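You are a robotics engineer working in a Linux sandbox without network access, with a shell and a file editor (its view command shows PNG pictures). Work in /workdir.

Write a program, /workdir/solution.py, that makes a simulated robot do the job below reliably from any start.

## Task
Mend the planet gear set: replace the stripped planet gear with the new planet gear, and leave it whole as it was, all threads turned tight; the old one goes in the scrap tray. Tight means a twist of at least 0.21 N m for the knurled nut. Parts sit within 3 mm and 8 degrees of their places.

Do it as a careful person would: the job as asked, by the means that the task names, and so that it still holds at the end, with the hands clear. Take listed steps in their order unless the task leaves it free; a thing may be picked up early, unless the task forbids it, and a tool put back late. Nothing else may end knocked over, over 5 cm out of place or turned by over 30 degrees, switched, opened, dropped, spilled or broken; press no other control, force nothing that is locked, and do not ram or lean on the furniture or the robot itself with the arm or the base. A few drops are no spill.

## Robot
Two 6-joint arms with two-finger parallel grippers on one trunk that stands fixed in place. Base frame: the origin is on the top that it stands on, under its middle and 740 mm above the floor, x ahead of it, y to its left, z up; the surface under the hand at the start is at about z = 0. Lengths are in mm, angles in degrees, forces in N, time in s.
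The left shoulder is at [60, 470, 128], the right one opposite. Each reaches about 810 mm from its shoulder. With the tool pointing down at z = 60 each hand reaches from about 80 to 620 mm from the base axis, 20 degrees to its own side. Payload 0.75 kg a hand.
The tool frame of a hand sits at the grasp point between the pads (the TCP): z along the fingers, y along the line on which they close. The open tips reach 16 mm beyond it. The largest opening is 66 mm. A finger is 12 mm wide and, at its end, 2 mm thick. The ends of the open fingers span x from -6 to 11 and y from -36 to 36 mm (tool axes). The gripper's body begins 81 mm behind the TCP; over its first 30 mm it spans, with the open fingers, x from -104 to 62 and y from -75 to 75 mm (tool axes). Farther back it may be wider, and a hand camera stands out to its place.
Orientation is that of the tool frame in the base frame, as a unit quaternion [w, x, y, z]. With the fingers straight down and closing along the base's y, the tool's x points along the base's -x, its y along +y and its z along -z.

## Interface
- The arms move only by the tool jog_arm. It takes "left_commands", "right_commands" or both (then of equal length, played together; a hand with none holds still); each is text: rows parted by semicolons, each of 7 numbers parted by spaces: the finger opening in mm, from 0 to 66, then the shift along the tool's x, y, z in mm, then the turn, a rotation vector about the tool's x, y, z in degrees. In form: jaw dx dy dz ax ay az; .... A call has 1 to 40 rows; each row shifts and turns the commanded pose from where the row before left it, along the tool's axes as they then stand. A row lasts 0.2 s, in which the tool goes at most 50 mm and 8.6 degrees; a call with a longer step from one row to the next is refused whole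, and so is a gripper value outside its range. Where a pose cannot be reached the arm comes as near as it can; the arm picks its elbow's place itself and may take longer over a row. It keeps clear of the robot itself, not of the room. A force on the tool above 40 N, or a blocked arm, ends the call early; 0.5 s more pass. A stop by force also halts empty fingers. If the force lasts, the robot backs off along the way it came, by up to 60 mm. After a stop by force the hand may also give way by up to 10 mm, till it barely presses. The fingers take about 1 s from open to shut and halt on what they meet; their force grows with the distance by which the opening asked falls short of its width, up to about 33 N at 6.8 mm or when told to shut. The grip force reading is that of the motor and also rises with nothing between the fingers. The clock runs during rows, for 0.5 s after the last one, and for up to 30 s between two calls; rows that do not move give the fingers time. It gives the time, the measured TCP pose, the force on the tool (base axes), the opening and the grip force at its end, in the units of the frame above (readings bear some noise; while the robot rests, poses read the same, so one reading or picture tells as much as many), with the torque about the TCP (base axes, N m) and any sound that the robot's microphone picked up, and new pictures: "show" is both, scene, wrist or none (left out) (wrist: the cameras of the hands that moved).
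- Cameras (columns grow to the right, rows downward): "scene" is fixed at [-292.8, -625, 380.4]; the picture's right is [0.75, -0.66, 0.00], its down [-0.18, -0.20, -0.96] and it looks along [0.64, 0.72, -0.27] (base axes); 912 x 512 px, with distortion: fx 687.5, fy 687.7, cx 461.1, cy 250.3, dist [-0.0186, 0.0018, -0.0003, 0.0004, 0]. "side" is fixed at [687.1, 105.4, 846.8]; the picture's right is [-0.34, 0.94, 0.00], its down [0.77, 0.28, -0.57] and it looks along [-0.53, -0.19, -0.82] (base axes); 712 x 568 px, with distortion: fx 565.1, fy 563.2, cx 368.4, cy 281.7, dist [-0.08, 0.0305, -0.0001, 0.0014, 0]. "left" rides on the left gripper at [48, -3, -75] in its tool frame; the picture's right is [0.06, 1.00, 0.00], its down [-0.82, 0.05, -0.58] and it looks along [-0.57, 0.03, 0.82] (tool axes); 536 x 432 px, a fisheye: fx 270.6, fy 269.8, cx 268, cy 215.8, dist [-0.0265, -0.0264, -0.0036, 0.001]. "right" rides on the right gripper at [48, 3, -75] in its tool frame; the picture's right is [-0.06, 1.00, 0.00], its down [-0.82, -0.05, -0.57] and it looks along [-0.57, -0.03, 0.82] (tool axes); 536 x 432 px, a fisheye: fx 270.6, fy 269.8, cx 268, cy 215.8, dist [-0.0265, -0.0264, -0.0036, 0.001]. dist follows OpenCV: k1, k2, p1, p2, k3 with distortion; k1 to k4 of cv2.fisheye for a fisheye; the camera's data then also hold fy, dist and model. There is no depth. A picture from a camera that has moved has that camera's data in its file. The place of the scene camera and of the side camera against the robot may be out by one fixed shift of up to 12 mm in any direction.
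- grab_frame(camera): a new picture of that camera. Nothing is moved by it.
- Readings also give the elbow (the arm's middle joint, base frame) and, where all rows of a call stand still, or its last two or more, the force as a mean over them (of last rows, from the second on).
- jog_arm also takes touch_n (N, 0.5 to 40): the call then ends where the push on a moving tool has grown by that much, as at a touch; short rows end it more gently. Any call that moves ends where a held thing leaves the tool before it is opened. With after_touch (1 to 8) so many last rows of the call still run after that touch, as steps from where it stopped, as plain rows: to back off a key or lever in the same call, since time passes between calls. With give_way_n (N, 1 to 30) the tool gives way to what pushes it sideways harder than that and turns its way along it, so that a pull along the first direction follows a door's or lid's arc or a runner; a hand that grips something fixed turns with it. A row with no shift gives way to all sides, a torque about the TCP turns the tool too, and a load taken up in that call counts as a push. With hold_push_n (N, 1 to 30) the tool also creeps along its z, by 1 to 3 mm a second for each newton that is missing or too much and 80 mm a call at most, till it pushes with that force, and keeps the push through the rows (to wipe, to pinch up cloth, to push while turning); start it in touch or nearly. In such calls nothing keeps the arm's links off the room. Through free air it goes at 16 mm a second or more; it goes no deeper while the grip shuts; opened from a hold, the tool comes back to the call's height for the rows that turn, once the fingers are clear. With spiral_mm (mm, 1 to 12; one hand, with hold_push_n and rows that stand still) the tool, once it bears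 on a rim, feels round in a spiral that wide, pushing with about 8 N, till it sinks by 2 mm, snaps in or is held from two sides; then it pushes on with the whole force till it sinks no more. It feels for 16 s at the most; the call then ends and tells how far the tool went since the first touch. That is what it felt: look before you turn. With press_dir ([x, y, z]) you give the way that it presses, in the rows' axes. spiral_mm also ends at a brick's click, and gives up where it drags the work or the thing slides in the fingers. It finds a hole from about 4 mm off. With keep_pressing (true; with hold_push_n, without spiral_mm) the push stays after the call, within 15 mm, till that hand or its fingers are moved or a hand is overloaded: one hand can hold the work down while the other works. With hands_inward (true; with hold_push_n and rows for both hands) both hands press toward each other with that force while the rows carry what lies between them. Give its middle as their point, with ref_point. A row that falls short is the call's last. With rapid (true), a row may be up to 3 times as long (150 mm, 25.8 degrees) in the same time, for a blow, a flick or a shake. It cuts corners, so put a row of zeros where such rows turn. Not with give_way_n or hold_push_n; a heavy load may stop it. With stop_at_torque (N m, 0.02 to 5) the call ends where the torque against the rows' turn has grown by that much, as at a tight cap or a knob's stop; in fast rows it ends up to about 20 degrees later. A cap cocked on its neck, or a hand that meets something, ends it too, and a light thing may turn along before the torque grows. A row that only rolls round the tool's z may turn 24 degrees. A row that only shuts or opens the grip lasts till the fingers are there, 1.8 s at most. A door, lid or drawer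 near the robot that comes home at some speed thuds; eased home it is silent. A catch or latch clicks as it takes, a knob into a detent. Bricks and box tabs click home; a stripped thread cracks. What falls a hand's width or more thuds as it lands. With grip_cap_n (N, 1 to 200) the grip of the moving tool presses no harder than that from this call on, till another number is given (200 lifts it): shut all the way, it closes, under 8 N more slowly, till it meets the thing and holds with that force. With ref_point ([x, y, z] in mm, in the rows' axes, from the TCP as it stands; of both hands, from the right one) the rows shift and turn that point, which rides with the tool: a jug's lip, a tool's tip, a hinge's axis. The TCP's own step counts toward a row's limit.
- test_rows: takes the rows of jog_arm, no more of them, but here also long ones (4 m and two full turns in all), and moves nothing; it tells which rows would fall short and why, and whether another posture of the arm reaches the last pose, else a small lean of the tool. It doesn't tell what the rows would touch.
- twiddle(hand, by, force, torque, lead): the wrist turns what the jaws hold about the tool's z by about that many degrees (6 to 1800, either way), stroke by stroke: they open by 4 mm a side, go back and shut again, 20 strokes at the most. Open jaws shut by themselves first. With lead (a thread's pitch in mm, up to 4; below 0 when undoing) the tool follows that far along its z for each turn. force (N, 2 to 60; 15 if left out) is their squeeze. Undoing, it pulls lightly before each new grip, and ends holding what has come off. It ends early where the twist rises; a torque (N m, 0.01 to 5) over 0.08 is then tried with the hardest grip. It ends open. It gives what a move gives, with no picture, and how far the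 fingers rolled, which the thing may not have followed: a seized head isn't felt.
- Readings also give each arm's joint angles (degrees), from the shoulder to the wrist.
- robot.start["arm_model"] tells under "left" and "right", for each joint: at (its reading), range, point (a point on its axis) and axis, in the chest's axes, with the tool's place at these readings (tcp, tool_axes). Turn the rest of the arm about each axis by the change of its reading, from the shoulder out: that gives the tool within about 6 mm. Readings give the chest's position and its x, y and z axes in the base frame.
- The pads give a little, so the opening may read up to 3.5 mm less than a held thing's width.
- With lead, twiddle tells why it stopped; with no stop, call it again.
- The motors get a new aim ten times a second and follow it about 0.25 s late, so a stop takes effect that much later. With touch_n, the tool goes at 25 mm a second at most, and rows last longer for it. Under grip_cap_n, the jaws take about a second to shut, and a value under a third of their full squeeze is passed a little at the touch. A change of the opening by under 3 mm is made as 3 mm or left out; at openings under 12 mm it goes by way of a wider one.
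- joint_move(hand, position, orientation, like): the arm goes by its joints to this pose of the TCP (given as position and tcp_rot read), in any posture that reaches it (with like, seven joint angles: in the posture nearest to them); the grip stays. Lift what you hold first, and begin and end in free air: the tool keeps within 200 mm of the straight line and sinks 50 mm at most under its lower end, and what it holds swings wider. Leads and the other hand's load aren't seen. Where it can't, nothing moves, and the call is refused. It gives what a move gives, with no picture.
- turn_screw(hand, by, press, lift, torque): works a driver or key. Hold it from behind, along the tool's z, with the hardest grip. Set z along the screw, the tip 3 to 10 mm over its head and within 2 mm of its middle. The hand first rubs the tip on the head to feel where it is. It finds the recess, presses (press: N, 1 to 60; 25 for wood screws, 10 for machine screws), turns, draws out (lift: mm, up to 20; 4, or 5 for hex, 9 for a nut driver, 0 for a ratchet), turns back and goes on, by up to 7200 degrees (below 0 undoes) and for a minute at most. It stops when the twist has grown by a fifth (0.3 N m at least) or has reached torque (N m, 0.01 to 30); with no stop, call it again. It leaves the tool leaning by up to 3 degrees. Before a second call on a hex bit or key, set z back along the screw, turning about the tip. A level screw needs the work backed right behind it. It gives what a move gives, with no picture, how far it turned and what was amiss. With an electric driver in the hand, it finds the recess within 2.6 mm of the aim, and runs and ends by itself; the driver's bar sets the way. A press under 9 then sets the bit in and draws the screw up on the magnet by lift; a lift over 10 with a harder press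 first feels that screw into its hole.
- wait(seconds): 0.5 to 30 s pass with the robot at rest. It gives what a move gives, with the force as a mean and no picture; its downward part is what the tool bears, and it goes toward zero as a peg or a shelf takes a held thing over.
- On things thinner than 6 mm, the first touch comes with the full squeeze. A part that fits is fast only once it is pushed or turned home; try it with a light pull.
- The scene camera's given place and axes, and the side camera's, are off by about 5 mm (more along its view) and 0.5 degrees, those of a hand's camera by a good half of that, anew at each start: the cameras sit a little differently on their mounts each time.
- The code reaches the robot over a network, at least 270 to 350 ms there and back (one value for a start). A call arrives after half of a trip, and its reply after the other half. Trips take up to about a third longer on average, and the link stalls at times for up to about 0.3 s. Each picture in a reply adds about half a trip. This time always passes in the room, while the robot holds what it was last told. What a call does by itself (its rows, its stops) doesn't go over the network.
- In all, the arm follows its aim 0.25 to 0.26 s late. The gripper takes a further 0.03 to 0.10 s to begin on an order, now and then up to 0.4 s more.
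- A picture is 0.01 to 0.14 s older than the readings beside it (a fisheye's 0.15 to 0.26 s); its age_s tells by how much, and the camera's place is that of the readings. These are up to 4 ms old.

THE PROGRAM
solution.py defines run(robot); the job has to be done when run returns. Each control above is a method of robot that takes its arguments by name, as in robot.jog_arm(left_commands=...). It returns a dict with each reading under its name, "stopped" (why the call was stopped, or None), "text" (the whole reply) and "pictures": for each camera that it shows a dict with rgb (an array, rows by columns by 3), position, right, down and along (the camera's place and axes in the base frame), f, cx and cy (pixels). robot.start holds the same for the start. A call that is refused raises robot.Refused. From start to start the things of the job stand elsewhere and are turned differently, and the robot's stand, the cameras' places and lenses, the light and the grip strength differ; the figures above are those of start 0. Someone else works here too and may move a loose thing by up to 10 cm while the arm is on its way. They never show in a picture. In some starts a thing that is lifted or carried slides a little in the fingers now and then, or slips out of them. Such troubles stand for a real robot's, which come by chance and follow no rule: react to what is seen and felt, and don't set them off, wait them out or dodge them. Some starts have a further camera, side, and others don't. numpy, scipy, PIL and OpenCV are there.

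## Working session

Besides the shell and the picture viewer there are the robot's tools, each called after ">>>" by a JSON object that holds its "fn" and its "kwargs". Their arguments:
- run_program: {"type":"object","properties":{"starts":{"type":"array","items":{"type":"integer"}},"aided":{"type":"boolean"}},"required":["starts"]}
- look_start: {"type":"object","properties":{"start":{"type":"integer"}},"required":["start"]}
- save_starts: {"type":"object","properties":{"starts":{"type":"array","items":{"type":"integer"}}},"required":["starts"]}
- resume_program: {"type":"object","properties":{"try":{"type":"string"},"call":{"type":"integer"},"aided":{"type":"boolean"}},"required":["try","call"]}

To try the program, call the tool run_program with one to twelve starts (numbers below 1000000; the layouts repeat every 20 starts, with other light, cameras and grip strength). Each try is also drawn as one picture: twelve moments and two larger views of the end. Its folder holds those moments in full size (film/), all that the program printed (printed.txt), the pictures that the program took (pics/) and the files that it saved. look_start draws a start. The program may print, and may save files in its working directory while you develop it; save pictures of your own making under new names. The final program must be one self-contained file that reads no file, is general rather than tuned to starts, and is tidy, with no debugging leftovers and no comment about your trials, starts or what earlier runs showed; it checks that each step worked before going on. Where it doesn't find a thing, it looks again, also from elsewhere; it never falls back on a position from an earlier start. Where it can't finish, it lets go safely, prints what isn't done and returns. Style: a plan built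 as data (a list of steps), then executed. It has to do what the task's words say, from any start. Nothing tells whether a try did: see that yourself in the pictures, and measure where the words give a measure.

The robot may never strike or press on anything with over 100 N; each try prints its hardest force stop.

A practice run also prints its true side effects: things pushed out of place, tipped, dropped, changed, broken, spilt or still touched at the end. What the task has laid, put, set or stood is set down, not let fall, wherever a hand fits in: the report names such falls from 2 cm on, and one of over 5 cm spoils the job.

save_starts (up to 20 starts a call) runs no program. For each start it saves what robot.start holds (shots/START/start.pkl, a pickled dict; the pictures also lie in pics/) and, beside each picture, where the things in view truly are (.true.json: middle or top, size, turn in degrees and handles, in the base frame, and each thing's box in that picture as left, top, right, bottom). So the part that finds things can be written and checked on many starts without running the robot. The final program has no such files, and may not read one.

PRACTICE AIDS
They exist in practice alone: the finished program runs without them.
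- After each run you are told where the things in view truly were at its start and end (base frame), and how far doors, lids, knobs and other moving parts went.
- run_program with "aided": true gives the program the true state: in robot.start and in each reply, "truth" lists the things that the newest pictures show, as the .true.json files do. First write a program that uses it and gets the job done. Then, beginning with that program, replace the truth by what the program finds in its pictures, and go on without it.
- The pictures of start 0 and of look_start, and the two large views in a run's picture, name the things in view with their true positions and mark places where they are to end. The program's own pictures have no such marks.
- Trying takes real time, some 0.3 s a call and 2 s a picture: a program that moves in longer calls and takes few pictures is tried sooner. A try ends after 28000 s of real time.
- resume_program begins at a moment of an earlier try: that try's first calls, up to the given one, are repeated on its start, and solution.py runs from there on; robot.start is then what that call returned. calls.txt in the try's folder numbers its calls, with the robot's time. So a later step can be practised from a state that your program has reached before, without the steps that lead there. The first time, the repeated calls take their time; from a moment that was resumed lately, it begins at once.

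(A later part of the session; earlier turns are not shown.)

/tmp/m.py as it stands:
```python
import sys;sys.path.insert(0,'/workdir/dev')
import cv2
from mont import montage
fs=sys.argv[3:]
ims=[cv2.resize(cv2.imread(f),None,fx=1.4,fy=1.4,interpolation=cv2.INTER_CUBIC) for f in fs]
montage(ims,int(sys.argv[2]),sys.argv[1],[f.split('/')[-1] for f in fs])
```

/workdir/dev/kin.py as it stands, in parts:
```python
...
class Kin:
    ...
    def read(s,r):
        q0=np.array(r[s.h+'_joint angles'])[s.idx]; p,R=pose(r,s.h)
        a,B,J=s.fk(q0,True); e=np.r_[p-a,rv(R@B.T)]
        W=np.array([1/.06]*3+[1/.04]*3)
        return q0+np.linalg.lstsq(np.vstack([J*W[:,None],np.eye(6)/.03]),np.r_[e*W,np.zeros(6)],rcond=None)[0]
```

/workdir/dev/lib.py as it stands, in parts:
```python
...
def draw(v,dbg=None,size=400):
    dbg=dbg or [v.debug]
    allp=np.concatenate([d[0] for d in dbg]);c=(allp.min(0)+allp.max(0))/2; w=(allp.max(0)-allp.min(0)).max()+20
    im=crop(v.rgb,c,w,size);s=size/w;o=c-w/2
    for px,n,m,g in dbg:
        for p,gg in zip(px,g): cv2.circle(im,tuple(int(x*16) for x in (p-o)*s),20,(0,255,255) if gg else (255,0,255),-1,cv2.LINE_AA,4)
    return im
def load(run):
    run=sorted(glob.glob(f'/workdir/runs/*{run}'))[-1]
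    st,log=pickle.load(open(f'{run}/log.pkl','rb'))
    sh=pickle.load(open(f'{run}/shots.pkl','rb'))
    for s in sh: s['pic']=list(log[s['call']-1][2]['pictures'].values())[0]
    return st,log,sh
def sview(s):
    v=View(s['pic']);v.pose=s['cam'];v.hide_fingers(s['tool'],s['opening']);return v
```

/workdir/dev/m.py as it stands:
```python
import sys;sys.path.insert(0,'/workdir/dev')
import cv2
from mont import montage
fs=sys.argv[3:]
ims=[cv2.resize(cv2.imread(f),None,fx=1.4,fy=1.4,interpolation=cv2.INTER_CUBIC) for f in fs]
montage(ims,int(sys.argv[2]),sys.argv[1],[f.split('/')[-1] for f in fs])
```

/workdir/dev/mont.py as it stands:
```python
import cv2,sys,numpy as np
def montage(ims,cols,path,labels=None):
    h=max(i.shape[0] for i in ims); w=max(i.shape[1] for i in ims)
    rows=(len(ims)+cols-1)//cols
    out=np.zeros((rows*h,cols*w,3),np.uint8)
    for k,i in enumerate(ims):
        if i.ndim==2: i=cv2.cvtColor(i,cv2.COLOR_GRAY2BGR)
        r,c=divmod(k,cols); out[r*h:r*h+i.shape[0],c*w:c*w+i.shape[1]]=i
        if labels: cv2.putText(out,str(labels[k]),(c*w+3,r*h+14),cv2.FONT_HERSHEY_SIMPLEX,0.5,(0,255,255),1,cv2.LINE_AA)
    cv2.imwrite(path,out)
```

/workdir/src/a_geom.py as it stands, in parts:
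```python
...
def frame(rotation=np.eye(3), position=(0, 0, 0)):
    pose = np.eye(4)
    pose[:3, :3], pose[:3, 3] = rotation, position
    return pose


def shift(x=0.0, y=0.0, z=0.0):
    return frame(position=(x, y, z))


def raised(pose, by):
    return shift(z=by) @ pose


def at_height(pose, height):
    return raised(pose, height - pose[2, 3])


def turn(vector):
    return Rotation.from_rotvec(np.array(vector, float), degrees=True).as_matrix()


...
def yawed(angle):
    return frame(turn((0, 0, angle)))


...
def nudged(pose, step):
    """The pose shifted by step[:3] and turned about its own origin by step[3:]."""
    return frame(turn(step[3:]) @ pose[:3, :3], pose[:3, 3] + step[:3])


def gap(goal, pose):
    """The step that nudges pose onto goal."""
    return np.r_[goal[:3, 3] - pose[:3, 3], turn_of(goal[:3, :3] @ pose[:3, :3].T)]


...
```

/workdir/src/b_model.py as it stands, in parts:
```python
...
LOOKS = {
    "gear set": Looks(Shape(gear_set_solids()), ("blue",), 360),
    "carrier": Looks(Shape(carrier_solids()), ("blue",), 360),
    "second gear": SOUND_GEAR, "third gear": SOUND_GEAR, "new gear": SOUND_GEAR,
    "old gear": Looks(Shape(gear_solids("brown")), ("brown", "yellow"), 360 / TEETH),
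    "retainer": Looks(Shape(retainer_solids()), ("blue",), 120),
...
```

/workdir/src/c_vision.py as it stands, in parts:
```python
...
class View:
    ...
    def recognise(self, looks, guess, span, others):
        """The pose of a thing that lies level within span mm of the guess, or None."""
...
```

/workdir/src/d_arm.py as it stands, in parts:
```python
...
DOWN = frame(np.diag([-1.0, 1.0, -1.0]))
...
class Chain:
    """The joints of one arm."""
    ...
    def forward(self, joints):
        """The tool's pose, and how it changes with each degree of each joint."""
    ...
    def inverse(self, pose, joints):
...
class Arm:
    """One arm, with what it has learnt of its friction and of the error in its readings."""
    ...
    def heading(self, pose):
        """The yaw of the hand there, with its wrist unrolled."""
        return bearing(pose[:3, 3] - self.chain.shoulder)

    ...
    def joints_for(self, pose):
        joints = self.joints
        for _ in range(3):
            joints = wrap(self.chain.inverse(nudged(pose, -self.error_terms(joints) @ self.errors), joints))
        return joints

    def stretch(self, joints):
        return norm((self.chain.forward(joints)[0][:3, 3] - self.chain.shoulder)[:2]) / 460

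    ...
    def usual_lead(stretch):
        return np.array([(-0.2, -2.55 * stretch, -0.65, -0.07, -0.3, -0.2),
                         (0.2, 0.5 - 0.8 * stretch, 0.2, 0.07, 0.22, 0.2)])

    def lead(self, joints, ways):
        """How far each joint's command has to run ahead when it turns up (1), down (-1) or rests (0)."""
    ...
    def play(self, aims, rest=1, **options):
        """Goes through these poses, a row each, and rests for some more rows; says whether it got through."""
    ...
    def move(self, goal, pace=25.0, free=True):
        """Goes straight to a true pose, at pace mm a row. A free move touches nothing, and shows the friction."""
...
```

View /workdir/v/hyst.png

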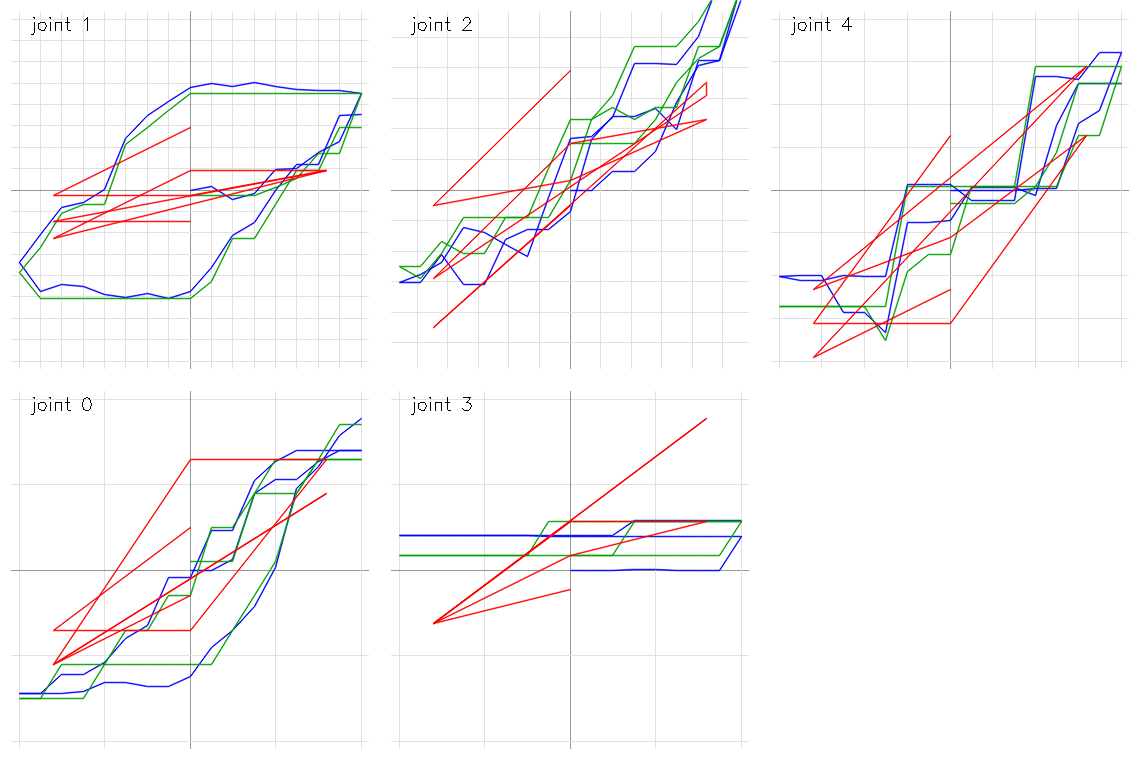

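```bash
cd /workdir && cat > /tmp/t.py <<'EOF'
exec(open('/workdir/dev/lib.py').read())
out=pickle.load(open('/workdir/runs/010_start4/id.pkl','rb'))
st=pickle.load(open('/workdir/shots/4/start.pkl','rb'));ch=Chain(st,'right')
np.set_printoptions(formatter={'float':lambda x:'%5.2f'%x})
R=np.kron(np.eye(2),turn((0,0,58.5)).T)
for j in (3,4):
    D=[d for d in out if d[0]==('ramp',j)]
    for d in D[:27]: print(j,(R@gap(ch.forward(d[1])[0],ch.forward(D[0][1])[0]))[:5],(R@gap(d[4],D[0][4]))[:5],d[3]-D[0][3])
EOF
python /tmp/t.py
```

```text
3 [ 0.00  0.00  0.00  0.00  0.00] [ 0.00  0.00  0.00  0.00  0.00] [ 0.00  0.00  0.00  0.00  0.00  0.00]
3 [ 0.00  0.22 -0.00  0.06 -0.00] [ 0.00  0.00  0.00  0.00  0.00] [ 0.00  0.00  0.00  0.00  0.00  0.00]
3 [ 0.00  0.44 -0.00  0.12 -0.00] [ 0.00  0.00  0.00  0.00  0.00] [ 0.00  0.00  0.00  0.00  0.00  0.00]
3 [ 0.00  0.65 -0.00  0.19 -0.00] [-0.09 -0.05  0.00  0.00  0.00] [ 0.00  0.00  0.00  0.00  0.00  0.00]
3 [ 0.00  0.87 -0.00  0.25 -0.00] [-0.09 -0.05  0.00  0.00  0.00] [ 0.00  0.00  0.00  0.00  0.00  0.00]
3 [ 0.00  1.09 -0.00  0.31 -0.00] [ 0.00  0.00  0.00  0.00  0.00] [ 0.00  0.00  0.00  0.00  0.00  0.00]
3 [ 0.00  1.31 -0.00  0.37 -0.00] [ 0.00  0.00  0.00  0.00  0.00] [ 0.00  0.00  0.00  0.00  0.00  0.00]
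3 [ 0.00  1.53 -0.00  0.44 -0.00] [ 0.00  0.00  0.00  0.00  0.00] [ 0.00  0.00  0.00  0.00  0.00  0.00]
3 [ 0.00  1.74 -0.00  0.50 -0.00] [ 0.32  0.43  0.00  0.10 -0.06] [ 0.00  0.00  0.00  0.10 -0.10  0.00]
3 [ 0.00  1.53 -0.00  0.44 -0.00] [ 0.32  0.43  0.00  0.10 -0.06] [ 0.00  0.00  0.00  0.10 -0.10  0.00]
3 [ 0.00  1.31 -0.00  0.37 -0.00] [ 0.32  0.43  0.00  0.10 -0.06] [ 0.00  0.00  0.00  0.10 -0.10  0.00]
3 [ 0.00  1.09 -0.00  0.31 -0.00] [ 0.32  0.43  0.00  0.10 -0.06] [ 0.00  0.00  0.00  0.10 -0.10  0.00]
3 [ 0.00  0.87 -0.00  0.25 -0.00] [ 0.27  0.52  0.00  0.10 -0.06] [ 0.00  0.00  0.00  0.10 -0.10  0.00]
3 [ 0.00  0.65 -0.00  0.19 -0.00] [ 0.27  0.52  0.00  0.10 -0.06] [ 0.00  0.00  0.00  0.10 -0.10  0.00]
3 [ 0.00  0.44 -0.00  0.12 -0.00] [ 0.27  0.52  0.00  0.10 -0.06] [ 0.00  0.00  0.00  0.10 -0.10  0.00]
3 [ 0.00  0.22 -0.00  0.06 -0.00] [ 0.27  0.52  0.00  0.10 -0.06] [ 0.00  0.00  0.00  0.10 -0.10  0.00]
3 [ 0.00  0.00  0.00  0.00  0.00] [ 0.27  0.52  0.00  0.10 -0.06] [ 0.00  0.00  0.00  0.10 -0.10  0.00]
3 [-0.00 -0.22  0.00 -0.06  0.00] [ 0.31  0.07  0.00  0.10 -0.06] [-0.10  0.00  0.00  0.10 -0.10  0.00]
3 [-0.00 -0.44  0.00 -0.12  0.00] [ 0.73 -0.61 -1.00  0.10 -0.06] [-0.10  0.00  0.20  0.00 -0.30  0.00]
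3 [-0.00 -0.65  0.01 -0.19  0.00] [ 0.73 -0.61 -1.00  0.10 -0.06] [-0.10  0.00  0.20  0.00 -0.30  0.00]
3 [-0.00 -0.87  0.01 -0.25  0.00] [ 0.73 -0.61 -1.00  0.10 -0.06] [-0.10  0.00  0.20  0.00 -0.30  0.00]
3 [-0.00 -1.09  0.01 -0.31  0.00] [ 0.64 -0.66 -1.00  0.10 -0.06] [-0.10  0.00  0.30  0.00 -0.30  0.00]
3 [-0.00 -1.31  0.01 -0.37  0.00] [ 0.64 -0.66 -1.00  0.10 -0.06] [-0.10  0.00  0.30  0.00 -0.30  0.00]
3 [-0.01 -1.53  0.02 -0.44  0.00] [ 0.64 -0.66 -1.00  0.10 -0.06] [-0.10  0.00  0.30  0.00 -0.30  0.00]
3 [-0.01 -1.74  0.02 -0.50  0.00] [ 0.86 -0.64 -1.30  0.10 -0.06] [-0.10  0.00  0.30  0.00 -0.40  0.00]
3 [-0.01 -1.53  0.02 -0.44  0.00] [ 0.86 -0.64 -1.30  0.10 -0.06] [-0.10  0.00  0.30  0.00 -0.40  0.00]
3 [-0.00 -1.31  0.01 -0.37  0.00] [ 0.86 -0.64 -1.30  0.10 -0.06] [-0.10  0.00  0.30  0.00 -0.40  0.00]
4 [ 0.00  0.00  0.00  0.00  0.00] [ 0.00  0.00  0.00  0.00  0.00] [ 0.00  0.00  0.00  0.00  0.00  0.00]
4 [-0.44  0.00 -0.02  0.00  0.12] [ 0.00  0.00  0.00  0.00  0.00] [ 0.00  0.00  0.00  0.00  0.00  0.00]
4 [-0.87  0.00 -0.04  0.00  0.25] [-0.24 -0.38  0.20  0.00  0.00] [ 0.00  0.00  0.00  0.00  0.00  0.00]
4 [-1.31  0.00 -0.06  0.00  0.37] [-0.24 -0.38  0.20  0.00  0.00] [ 0.00  0.00  0.00  0.00  0.00  0.00]
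4 [-1.74  0.00 -0.08  0.00  0.50] [-0.15 -0.33  0.20  0.00  0.00] [ 0.00  0.00  0.00  0.00  0.10  0.00]
4 [-2.18  0.00 -0.10  0.00  0.62] [-0.15 -0.33  0.20  0.00  0.00] [ 0.00  0.00  0.00  0.00  0.10  0.00]
4 [-2.61  0.00 -0.12  0.00  0.75] [-1.66  0.04  0.10 -0.03  0.41] [ 0.00  0.00  0.00  0.00  0.40  0.00]
4 [-3.05  0.00 -0.13  0.00  0.87] [-1.66  0.04  0.10  0.13  0.46] [ 0.00  0.00  0.00  0.00  0.40  0.00]
4 [-3.48  0.00 -0.15  0.00  1.00] [-2.62 -0.90  0.00 -0.22  0.78] [ 0.00  0.00  0.00 -0.20  0.80  0.00]
4 [-3.05  0.00 -0.13  0.00  0.87] [-2.62 -0.90  0.00 -0.22  0.78] [ 0.00  0.00  0.00 -0.20  0.80  0.00]
4 [-2.61  0.00 -0.12  0.00  0.75] [-2.21 -0.42  0.60 -0.07  0.57] [ 0.00  0.00 -0.10 -0.10  0.80  0.00]
4 [-2.18  0.00 -0.10  0.00  0.62] [-2.21 -0.42  0.70 -0.07  0.57] [ 0.00  0.00 -0.10 -0.10  0.80  0.00]
4 [-1.74  0.00 -0.08  0.00  0.50] [-2.21 -0.42  0.70 -0.07  0.57] [ 0.00  0.00 -0.10 -0.10  0.80  0.00]
4 [-1.31  0.00 -0.06  0.00  0.37] [ 0.21 -0.92  0.70 -0.21 -0.14] [ 0.00  0.00 -0.10 -0.20  0.10  0.00]
4 [-0.87  0.00 -0.04  0.00  0.25] [ 0.21 -0.92  0.70 -0.21 -0.14] [ 0.00  0.00 -0.10 -0.20  0.10  0.00]
4 [-0.44  0.00 -0.02  0.00  0.12] [ 0.21 -0.92  0.70 -0.21 -0.14] [ 0.00  0.00 -0.10 -0.20  0.10  0.00]
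4 [ 0.00  0.00  0.00  0.00  0.00] [ 0.23 -0.56  0.80 -0.05 -0.10] [ 0.00  0.00 -0.10  0.00  0.10  0.00]
4 [ 0.44 -0.00  0.02 -0.00 -0.12] [ 0.23 -0.56  0.80 -0.05 -0.10] [ 0.00  0.00 -0.10  0.00  0.10  0.00]
4 [ 0.87 -0.00  0.05 -0.00 -0.25] [ 0.23 -0.56  0.80 -0.05 -0.10] [ 0.00  0.00 -0.10  0.00  0.10  0.00]
4 [ 1.31 -0.00  0.07 -0.00 -0.37] [ 2.75 -0.66  1.30 -0.04 -0.77] [ 0.00  0.00 -0.20 -0.10 -0.60  0.00]
4 [ 1.74 -0.00  0.10 -0.00 -0.50] [ 2.75 -0.66  1.30 -0.04 -0.77] [ 0.00  0.00 -0.20 -0.10 -0.60  0.00]
4 [ 2.18 -0.00  0.12 -0.00 -0.62] [ 2.78 -0.52  1.30 -0.04 -0.77] [ 0.00  0.00 -0.20 -0.20 -0.60  0.00]
4 [ 2.61 -0.00  0.15 -0.00 -0.75] [ 2.74 -0.08  1.20 -0.04 -0.77] [ 0.00  0.00 -0.20  0.00 -0.60  0.00]
4 [ 3.04 -0.00  0.18 -0.00 -0.87] [ 2.74 -0.08  1.20 -0.04 -0.77] [ 0.00  0.00 -0.20  0.00 -0.60  0.00]
4 [ 3.48 -0.00  0.21 -0.00 -1.00] [ 2.74 -0.08  1.30 -0.04 -0.77] [ 0.00  0.00 -0.20  0.00 -0.60  0.00]
4 [ 3.04 -0.00  0.18 -0.00 -0.87] [ 2.80 -0.16  1.30 -0.04 -0.77] [ 0.00  0.00 -0.20  0.00 -0.60  0.00]
4 [ 2.61 -0.00  0.15 -0.00 -0.75] [ 2.80 -0.16  1.30 -0.04 -0.77] [ 0.00  0.00 -0.20  0.00 -0.60  0.00]
```

```bash
cd /workdir && cat > dev/exp3.py <<'EOF'

def move2(self, goal, pace=25.0, free=True, hold=0.4, soft=0.15, learn=0.5):
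        first, last = self.joints, self.joints_for(goal)
        if abs(last[1]-first[1])<hold:
            S=self.chain.forward(last)[1][:3]
            d=first[1]-last[1]
            last=last.copy();last[1]=first[1];last[[2,4]]+=np.linalg.lstsq(S[:,[2,4]],-S[:,1]*d,rcond=None)[0]
        start, end = (self.chain.forward(joints)[0][:3, 3] for joints in (first, last))
        count = int(np.ceil(max(1.5 * norm(end - start) / pace, abs(last - first)[[0, 3, 5]].sum() / 4.5,
                                abs((last - first)[[1, 2, 4]].sum()) / 3, 2)))
        path = [first]
        for share in (1 - np.cos(np.linspace(0, np.pi, count + 1)[1:])) / 2:
            between = first + share * (last - first)
            rotation = self.chain.forward(between)[0][:3, :3]
            path.append(self.chain.inverse(frame(rotation, start + share * (end - start)), between))
        ways = np.clip(np.diff(path, axis=0) /np.diff((1 - np.cos(np.linspace(0, np.pi, count + 1))) / 2)[:,None] / soft, -1, 1)
        commands = [joints + self.lead(joints, way) for joints, way in zip(path, [ways[0], *ways])]
        self.play([self.chain.forward(joints)[0] for joints in commands])
        if free:
            turned = np.trunc(ways[-1]) * ((self.joints - first) * ways[-1] > learn)
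            usual = self.usual_lead(self.stretch(last))
            surplus = commands[-1] - self.joints - np.where(turned > 0, usual[1], usual[0])
            self.lags.append((self.stretch(last), turned, np.clip(surplus, -1, 1)))

def run(robot):
    np.set_printoptions(formatter={'float':lambda x:'%5.2f'%x},linewidth=200)
    arms=[Arm(robot,h) for h in ('left','right')]
    for a in arms: a.move(shift(230,300*np.sign(a.chain.shoulder[1]),250)@DOWN)
    a=arms[1];rng=np.random.default_rng(0)
    for P in (shift(340,-30,135),shift(150,-80,135)):
      P=P@yawed(a.heading(P))
      for name in ('V0','V1','V2','V3'):
        a.lags=[];a.move(P@shift(-60,0,60)@DOWN);a.move(P@shift(0,0,20)@DOWN)
        M=[]
        for n in range(9):
            g=P@shift(*rng.uniform(-4,4,2))@DOWN
            mv=a.move if name=='V0' else lambda *x,**k:move2(a,*x,**k)
            mv(raised(g,16),pace=8);mv(g,pace=8);m=[gap(a.pose,g)]
            for k in range(3):
                if name in('V0','V1'): mv(g,pace=8)
                elif name=='V2': a.play([nudged(a.aim,np.r_[gap(g,a.pose)[:3],0,0,0])])
                else: move2(a,g,pace=8,soft=0.6)
                m.append(gap(a.pose,g))
            M.append(np.array(m)@np.kron(np.eye(2),P[:3,:3]))
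        M=np.array(M[1:]);r=np.sqrt((M**2).mean(0))
        print(P[:2,3],name,*r[:,[0,1,2,4]])
EOF
cat src/a_geom.py src/b_model.py src/c_vision.py src/d_arm.py dev/exp3.py > solution.py
```

```text
(no output)
```

>>> {"fn": "run_program", "kwargs": {"starts": [4,0], "aided": true}}

```text
start 4: the program ran to its end; ended at 650 s after 380 calls; force stops 0; side effects: none; picture: runs/011_start4/film.png
truly, at the start (base frame, mm): planet gear middle [384.0, -30.0, 53.0], turned -90.0 degrees; planet gear middle [333.0, -1.0, 53.0], turned -90.0 degrees; planet gear middle [356.0, -227.0, 7.0], turned 71.0 degrees; gear retainer middle [358.0, -30.0, 67.0], turned -90.0 degrees; brass collar middle [350.0, -30.0, 78.0], turned -90.0 degrees; knurled nut middle [350.0, -30.0, 89.0], turned -90.0 degrees; stripped planet gear middle [333.0, -60.0, 53.0], turned -90.0 degrees; scrap scrap tray top [330.0, 200.0, 4.0], turned -90.0 degrees; scrap tray middle [330.0, 200.0, 18.0], turned -90.0 degrees; planet carrier middle [350.0, -30.0, 55.0], turned -90.0 degrees; leaflet middle [586.0, -61.0, 133.0], turned -93.0 degrees
truly, at the end (base frame, mm): planet gear middle [384.0, -30.0, 53.0], turned -90.0 degrees; planet gear middle [333.0, -1.0, 53.0], turned -90.0 degrees; planet gear middle [356.0, -227.0, 7.0], turned 71.0 degrees; gear retainer middle [358.0, -30.0, 67.0], turned -90.0 degrees; brass collar middle [350.0, -30.0, 78.0], turned -90.0 degrees; knurled nut middle [350.0, -30.0, 89.0], turned -90.0 degrees; stripped planet gear middle [333.0, -60.0, 53.0], turned -90.0 degrees; scrap scrap tray top [330.0, 200.0, 4.0], turned -90.0 degrees; planet carrier middle [350.0, -30.0, 55.0], turned -90.0 degrees; scrap tray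 middle [330.0, 200.0, 18.0], turned -90.0 degrees; leaflet middle [586.0, -61.0, 133.0], turned -93.0 degrees
[340.00 -30.00] V0 [ 0.54  0.43  1.51  0.20] [ 0.40  0.43  0.87  0.11] [ 0.34  0.37  0.56  0.16] [ 0.48  0.32  0.84  0.12]
[340.00 -30.00] V1 [ 0.33  0.42  1.53  0.13] [ 0.44  0.41  1.27  0.23] [ 0.93  0.24  0.90  0.34] [ 0.53  0.42  1.19  0.20]
[340.00 -30.00] V2 [ 0.38  0.29  1.84  0.24] [ 0.40  0.17  1.93  0.31] [ 0.97  0.13  1.90  0.46] [ 0.77  0.10  2.60  0.38]
[340.00 -30.00] V3 [ 0.62  0.35  2.50  0.25] [ 0.40  0.41  1.35  0.22] [ 0.39  0.51  1.21  0.24] [ 0.33  0.47  1.25  0.21]
[150.00 -80.00] V0 [ 0.25  0.48  0.78  0.17] [ 0.39  0.43  0.75  0.10] [ 0.23  0.30  0.90  0.19] [ 0.33  0.58  0.61  0.09]
[150.00 -80.00] V1 [ 0.27  0.71  0.64  0.13] [ 0.34  0.65  0.57  0.25] [ 0.24  0.59  0.62  0.24] [ 0.27  0.43  0.58  0.25]
[150.00 -80.00] V2 [ 0.35  0.60  0.67  0.16] [ 0.34  0.58  0.64  0.15] [ 0.47  0.38  1.17  0.17] [ 0.66  0.40  1.31  0.22]
[150.00 -80.00] V3 [ 0.53  0.54  0.53  0.11] [ 0.33  0.72  0.64  0.18] [ 0.54  0.68  0.60  0.31] [ 0.52  0.66  0.57  0.33]

start 0: the program ran to its end; ended at 650 s after 380 calls; force stops 0; side effects: none; picture: runs/011_start0/film.png
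truly, at the start (base frame, mm): planet gear middle [334.0, -80.0, 53.0], turned -90.0 degrees; planet gear middle [283.0, -51.0, 53.0], turned -90.0 degrees; planet gear middle [134.0, -170.0, 7.0], turned 123.0 degrees; gear retainer middle [308.0, -80.0, 67.0], turned -90.0 degrees; brass collar middle [300.0, -80.0, 78.0], turned -90.0 degrees; knurled nut middle [300.0, -80.0, 89.0], turned -90.0 degrees; stripped planet gear middle [283.0, -110.0, 53.0], turned -90.0 degrees; scrap scrap tray top [280.0, 150.0, 4.0], turned -90.0 degrees; planet carrier middle [300.0, -80.0, 55.0], turned -90.0 degrees; scrap tray middle [280.0, 150.0, 18.0], turned -90.0 degrees; leaflet middle [590.0, 0.0, 133.0], turned -82.0 degrees
truly, at the end (base frame, mm): planet gear middle [334.0, -80.0, 53.0], turned -90.0 degrees; planet gear middle [283.0, -51.0, 53.0], turned -90.0 degrees; planet gear middle [134.0, -170.0, 7.0], turned 123.0 degrees; gear retainer middle [308.0, -80.0, 67.0], turned -90.0 degrees; brass collar middle [300.0, -80.0, 78.0], turned -90.0 degrees; knurled nut middle [300.0, -80.0, 89.0], turned -90.0 degrees; stripped planet gear middle [283.0, -110.0, 53.0], turned -90.0 degrees; scrap scrap tray top [280.0, 150.0, 4.0], turned -90.0 degrees; planet carrier middle [300.0, -80.0, 55.0], turned -90.0 degrees; scrap tray middle [280.0, 150.0, 18.0], turned -90.0 degrees; leaflet middle [590.0, 0.0, 133.0], turned -82.0 degrees
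[340.00 -30.00] V0 [ 0.56  0.51  1.25  0.07] [ 0.38  0.38  1.27  0.12] [ 0.40  0.47  1.91  0.16] [ 0.63  0.47  1.09  0.19]
[340.00 -30.00] V1 [ 0.79  0.32  1.90  0.24] [ 0.48  0.22  1.30  0.19] [ 0.25  0.17  0.84  0.11] [ 0.30  0.13  0.94  0.08]
[340.00 -30.00] V2 [ 0.46  0.39  1.68  0.22] [ 0.71  0.37  1.16  0.28] [ 0.51  0.31  2.03  0.26] [ 0.58  0.36  2.06  0.26]
[340.00 -30.00] V3 [ 0.40  0.45  1.99  0.27] [ 0.39  0.57  1.44  0.28] [ 0.41  0.64  0.66  0.24] [ 0.44  0.64  0.58  0.26]
[150.00 -80.00] V0 [ 0.40  0.49  0.67  0.13] [ 0.41  0.48  0.37  0.12] [ 0.94  0.44  0.92  0.30] [ 0.70  0.40  0.58  0.12]
[150.00 -80.00] V1 [ 0.40  0.57  0.66  0.14] [ 0.44  0.50  0.65  0.28] [ 0.54  0.42  0.64  0.24] [ 0.58  0.39  0.93  0.17]
[150.00 -80.00] V2 [ 0.22  0.53  0.63  0.19] [ 0.25  0.42  0.32  0.19] [ 0.33  0.28  0.66  0.20] [ 0.31  0.37  0.79  0.20]
[150.00 -80.00] V3 [ 0.53  0.20  1.16  0.35] [ 0.68  0.17  0.70  0.44] [ 0.64  0.32  0.48  0.43] [ 0.63  0.30  0.48  0.43]
```

```bash
cd /workdir && grep -B8 -A8 "TROUBLE" runs/009_start2/trace.txt | cut -c1-330 | head -40; grep -h "##" runs/009_start*/trace.txt | cut -c1-250 | grep -v "torque grew" | head -20
```

```text
138   push l[-170.4 137.6 21.5] y-180 t0.2 o22.8 g33 F[ 1. 4. 18.] q0.08 miss [0.7 1.2 3.8] T[-172. 131. 7.] y150 t0 f0
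140   jaw 37 l[-170.2 137.7 21.5] y-180 t0.1 o36.6 g0 F[ 1. 1. -2.] q0.03 T[-172. 131. 7.] y150 t0 f0
141   move l[-170.1 137.6 53.1] y180 t0.2 o36.6 g0 F[ 0. 2. -6.] q0.03 miss [ 0.1 -0.2 -0.4] 
142   look [0. 0. 0. 0. 0. 0.] 0.00 0
142   spot retainer True [-168.2 137.5 1.3] -120 0 T[-172. 131. 7.] y150 t0 f0
142 > scrap old gear t=289
142  > pick_up old gear t=289
143   ## test_rows ["left hand would fall short: row 1, 2, 3, 4, 5 (row 1: the arm would meet the robot's body; short by 110.0 mm and 11.0 degrees; another posture of the arm reaches the last pose)"]
143   TROUBLE pick_up the hand has no room at the old gear l[-170.1 137.6 53.1] y180 t0.2 o36.6 g0 F[ 0. 2. -6.] q0.03 T[-17. -29. 53.] y-90 t0 f46
143  TROUBLE scrap the hand has no room at the old gear l[-170.1 137.6 53.1] y180 t0.2 o36.6 g0 F[ 0. 2. -6.] q0.03 T[-17. -29. 53.] y-90 t0 f46
143 > recover t=289
145  jaw 51 l[-170.2 138.1 53.1] y180 t0.3 o50.8 g0 F[ 0. 2. -3.] q-0.01 T[-17. -29. 53.] y-90 t0 f46
146  move l[-170. 138.3 85.5] y180 t0.5 o50.8 g0 F[-1. 1. -6.] q-0.02 miss [0.2 0.2 0.4] 
146 > scrap old gear t=295
146  > pick_up old gear t=295
148   move l[-169.6 137.7 155.1] y-180 t0.4 o50.8 g0 F[-0. 2. -7.] q-0.03 miss [ 0.3 -0.6 0.1] 
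150   move l[-15.3 -27.2 152.8] y60 t0.0 o65.7 g0 F[-3. 14. -4.] q-0.04 miss [ 0.6 0.5 -2.2] 
151   move l[-17.6 -26.7 96.7] y60 t0.2 o65.7 g0 F[ 1. -3. 5.] q-0.03 miss [-1.6 1.1 -0.3] 
143   ## test_rows ["left hand would fall short: row 1, 2, 3, 4, 5 (row 1: the arm would meet the robot's body; short by 110.0 mm and 11.0 degrees; another posture of the arm reaches the last pose)"]
88   ## jog_arm ['stopped in row 10 (right hand): the force on the tool passed its limit at 40 N (the readings are from after the stop); the commanded pose is now the measured one']
92   ## jog_arm ['stopped in row 9 (right hand): the force on the tool passed its limit at 40 N (the readings are from after the stop); the commanded pose is now the measured one']
```

```bash
cd /workdir && python dev/m.py v/maps.png 2 runs/009_start2/map.png runs/009_start0/map.png runs/009_start13/map.png runs/009_start4/map.png; grep "spot" runs/009_start2/trace.txt runs/009_start0/trace.txt -h | cut -c1-120
```

```text
5  spot gear set True [157.2 13.6 -1. ] 0 0 T[ 0. 0. 55.] y-90 t0 f14
15  spot tray True [-15.4 225.5 1.7] 1 0 T[-20. 230. 18.] y-90 t0 f0
15  spot new gear False T[ -49. -219. 7.] y-79 t0 f0
15  spot new gear True [ -48.8 -218.5 -0.2] 6 0 T[ -49. -219. 7.] y-79 t0 f0
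100   spot nut True [ 88.7 105.2 0.4] 75 0 T[ 88. 106. 6.] y74 t0 f0
120   spot collar True [ -2.4 104.2 1.3] -60 0 T[ -2. 104. 5.] y-149 t0 f0
142   spot retainer True [-168.2 137.5 1.3] -120 0 T[-172. 131. 7.] y150 t0 f0
165  spot tray True [-16.4 235. 1.9] 0 0 T[-20. 230. 18.] y-90 t0 f0
170  spot old gear True [-14. 223.9 4.5] -45 0 T[-14. 223. 11.] y-135 t0 f4
178   spot new gear True [ -48.1 -219.4 3. ] 6 0 T[ -49. -219. 7.] y-79 t0 f0
184   spot new gear True [ -48. -219.7 4.4] 6 0 T[ -49. -219. 7.] y-79 t0 f0
208   spot retainer True [-167.6 137.6 1.3] -120 0 T[-172. 131. 7.] y150 t0 f0
213   spot retainer True [-168.1 137.5 1.4] -120 0 T[-172. 131. 7.] y150 t0 f0
235   spot collar True [ -2.4 104.5 1.7] -60 0 T[ -2. 104. 5.] y-149 t0 f0
241   spot collar True [ -2.3 104.4 1.2] -60 0 T[ -2. 104. 5.] y-149 t0 f0
263   spot nut True [ 87.8 106.2 0.4] 75 0 T[ 88. 106. 6.] y74 t0 f0
267   spot nut True [ 87.8 106.8 0.2] 75 0 T[ 88. 106. 6.] y74 t0 f0
5  spot gear set True [300.4 -78.3 -0.1] 0 0 T[ 0. 0. 55.] y-90 t0 f14
15  spot tray True [-24.6 225.5 1. ] 0 0 T[-20. 230. 18.] y-90 t0 f0
15  spot new gear True [-166.8 -90.1 -0.4] 5 0 T[-166. -90. 7.] y123 t0 f0
91   spot nut True [ 0.2 -113.5 0.5] 60 0 T[ 1. -113. 6.] y-80 t0 f0
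114   spot collar True [-114.9 1.8 0.7] 15 0 T[-114. 1. 5.] y-75 t0 f0
136   spot retainer True [ 101.4 -125.3 0.6] 0 0 T[ 110. -125. 7.] y-90 t0 f0
157   spot old gear True [-118.3 81.6 1.5] 15 0 T[-117. 82. 7.] y-75 t0 f0
163   spot old gear True [-118.9 82. 2.4] 16 0 T[-117. 82. 7.] y-75 t0 f0
169   spot old gear True [-119.3 82. 2.4] 16 0 T[-117. 82. 7.] y-75 t0 f0
178  spot tray True [-16.1 224.5 1.7] 1 0 T[-20. 230. 18.] y-90 t0 f0
183  spot old gear True [-24.7 224.8 5.4] 59 0 T[-24. 226. 11.] y-30 t0 f4
188   spot new gear True [-168.2 -91.2 2.9] 5 0 T[-166. -90. 7.] y123 t0 f0
193   spot new gear True [-168.6 -91.4 2.9] 5 0 T[-166. -90. 7.] y123 t0 f0
214   spot retainer True [ 102.5 -125.1 0.9] 0 0 T[ 110. -125. 7.] y-90 t0 f0
217   spot retainer True [ 102.6 -125.4 0.4] 0 0 T[ 110. -125. 7.] y-90 t0 f0
239   spot collar True [-114.9 1.4 1.2] 15 0 T[-114. 1. 5.] y-75 t0 f0
242   spot collar True [-114.8 1.3 0.9] 15 0 T[-114. 1. 5.] y-75 t0 f0
263   spot nut True [ 0.6 -113.7 0.9] 60 0 T[ 1. -113. 6.] y-80 t0 f0
266   spot nut True [ 0.3 -114. 0.8] 60 0 T[ 1. -113. 6.] y-80 t0 f0
```

View /workdir/v/maps.png

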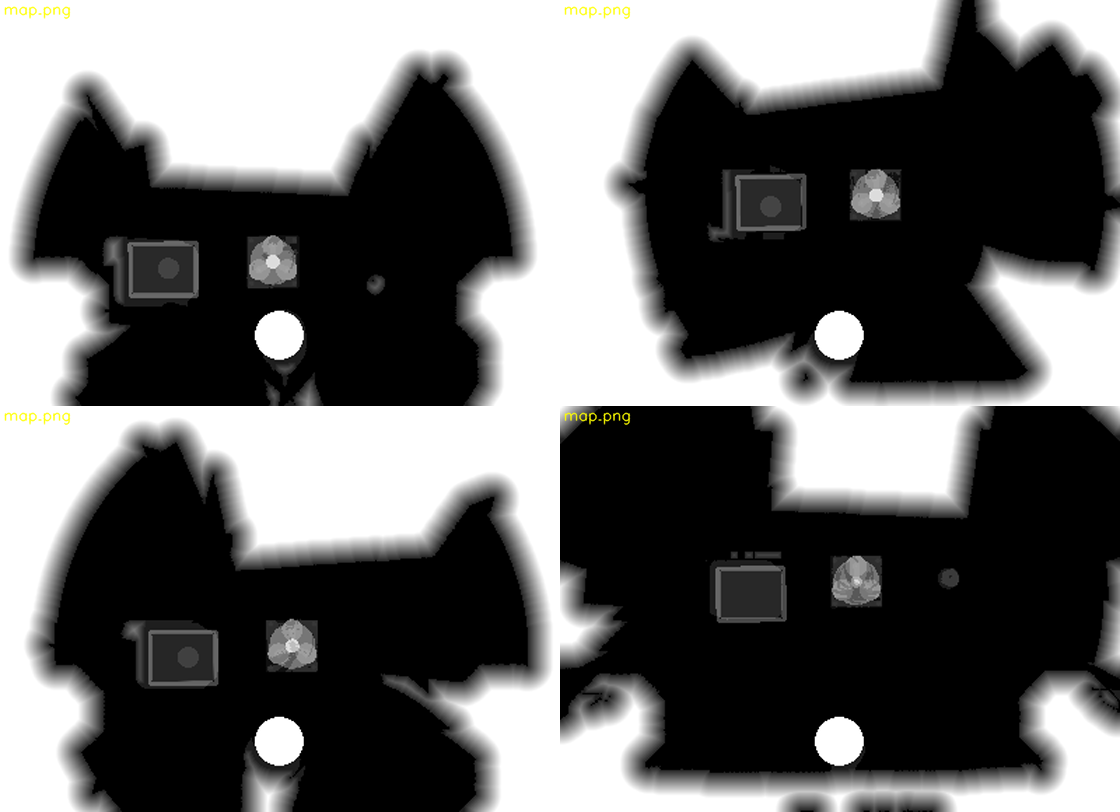

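```bash
cd /workdir && cat > /tmp/t.py <<'EOF'
exec(open('/workdir/dev/lib.py').read())
ims=[]
for run,call,name in (('009_start2',178,'new gear'),('009_start2',184,'new gear'),('009_start0',163,'old gear'),('009_start2',165,'tray'),('009_start0',178,'tray'),('009_start2',9,'tray')):
    st,log,sh=load(run);s=[s for s in sh if s['call']==call][0];v=sview(s)
    P=s['poses'].get(name,sh[10]['poses'][name]);oth=[(LOOKS[n].shape,p) for n,p in s['poses'].items() if n!=name]
    p=v.recognise(LOOKS[name],at_height(P,0),10,oth);print(p if p is None else p[:3,3],v.debug[3].mean())
    ims.append(draw(v,size=520))
montage(ims,3,'/workdir/v/a.png')
EOF
python /tmp/t.py; grep -A4 "^184" runs/009_start2/trace.txt | cut -c1-150;  grep " load" runs/009_start2/trace.txt runs/009_start0/trace.txt -h| cut -c1-150
```

```text
[ 109.05 -205.81    3.03] 0.875
[ 109.19 -206.04    4.34] 0.8701923076923077
[181.44   3.64   2.27] 0.8942307692307693
[140.78 248.59   1.88] 0.8558558558558559
[284.28 146.2    1.69] 0.10344827586206896
[141.77 239.09   1.63] 0.2716049382716049
184   look [-0.5 -0.6 1.5 -0.3 -0. -0. ] 0.65 263
184   spot new gear True [ -48. -219.7 4.4] 6 0 T[ -49. -219. 7.] y-79 t0 f0
185   move r[ -46.9 -217.3 22.9] y75 t0.2 o57.1 g0 F[-1. 0. -5.] q0.03 miss [ 0.6 0.4 -0.6] 
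186   jaw 0 r[ -46.9 -216.9 23.1] y75 t0.2 o43.2 g33 F[-1. -1. -1.] q-0.02 T[ -48. -219. 7.] y-80 t0 f0
187   push r[ -47. -216.9 32.8] y75 t0.2 o43.2 g33 F[-1. -1. -8.] q0.02 miss [-0.1 -0. -0.3] T[ -49. -219. 17.] y-79 t0 f10
187  > slide_on new gear t=382
192   load [ 0.2 -0.1 0.1 0. 0.9 -0.6] [-19.6 -29.6 78.3] 0.75 128 T[-20. -29. 85.] y-95 t1 f77
194   load [ 0.2 -0.1 0.1 0. 0.9 -1.5] [-17.6 -25.4 72.8] 0.72 123 T[-18. -25. 79.] y-94 t1 f72
219   load [ 0.3 -0. 0.5 0. 0.9 0.1] [ -0.8 0.4 107.4] 0.88 53 T[ 7. 1. 113.] y-90 t1 f106
221   load [ 0.3 -0. 0.5 0. 1. 0.1] [ -0. 0. 104.1] 0.85 51 T[ 8. 0. 110.] y-90 t0 f103
248   load [-0.1 -0. 1. -0. 0. -0. ] [ -0.4 0.2 107.7] 1.00 17 T[ -1. 1. 112.] y-165 t0 f107
250   load [-0.1 -0. 1. -0. 0.1 -0. ] [ -0.5 -0.5 103.5] 1.00 17 T[ -1. 0. 108.] y-164 t0 f103
275   load [-0.2 -0. 0.1 -0. 0. -0. ] [ 0.4 1.2 107.1] 0.71 49 T[ 0. 1. 112.] y-129 t1 f107
277   load [-0.2 0.1 -0. -0. -0.5 -0. ] [ -0.4 0.2 102.3] 0.76 54 T[ -1. 0. 107.] y-128 t0 f102
280   load [-0.2 -0. 0.2 -0. 0.3 0. ] [ 0.9 1.1 107.7] 0.74 50 T[ 1. 1. 113.] y-128 t0 f107
282   load [-0.4 0. 0.4 -0. -0.6 -0. ] [ 1. -0.3 103.7] 0.76 55 T[ 0. 0. 109.] y-128 t0 f103
200   load [ 0.2 -0.1 0. 0.1 0.8 -0.6] [-16.4 -29.1 78.6] 0.70 117 T[-17. -29. 84.] y138 t0 f77
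202   load [ 0.2 -0.1 0.1 0.1 1. -0.4] [-18. -29.5 72.2] 0.75 127 T[-18. -30. 78.] y138 t0 f71
223   load [-0.2 0.1 0.7 0. 0.5 -0.1] [ -1.9 -1.2 107.4] 0.85 52 T[ 6. -2. 113.] y-90 t0 f107
225   load [-0.1 0. 0.7 -0. 0.6 0. ] [ -1.2 -0.3 102.3] 0.82 49 T[ 7. -1. 108.] y-90 t0 f101
248   load [-0. 0.1 1. -0. 0.2 -0. ] [ -0.2 -0.1 106.7] 1.00 16 T[ -1. -1. 112.] y-90 t0 f107
250   load [-0.1 0. 0.9 -0. 0.2 -0. ] [ 0.2 0.6 101.7] 1.00 16 T[ 0. 0. 107.] y-89 t0 f102
271   load [-0.1 -0. 0.2 0. 0.2 -0. ] [ 0.2 0.2 105.9] 0.82 60 T[ 0. 0. 111.] y78 t0 f105
273   load [-0. 0. 0.2 -0. 0.3 0. ] [ 0. 0.1 101.8] 0.86 63 T[ 0. 0. 107.] y78 t1 f101
```

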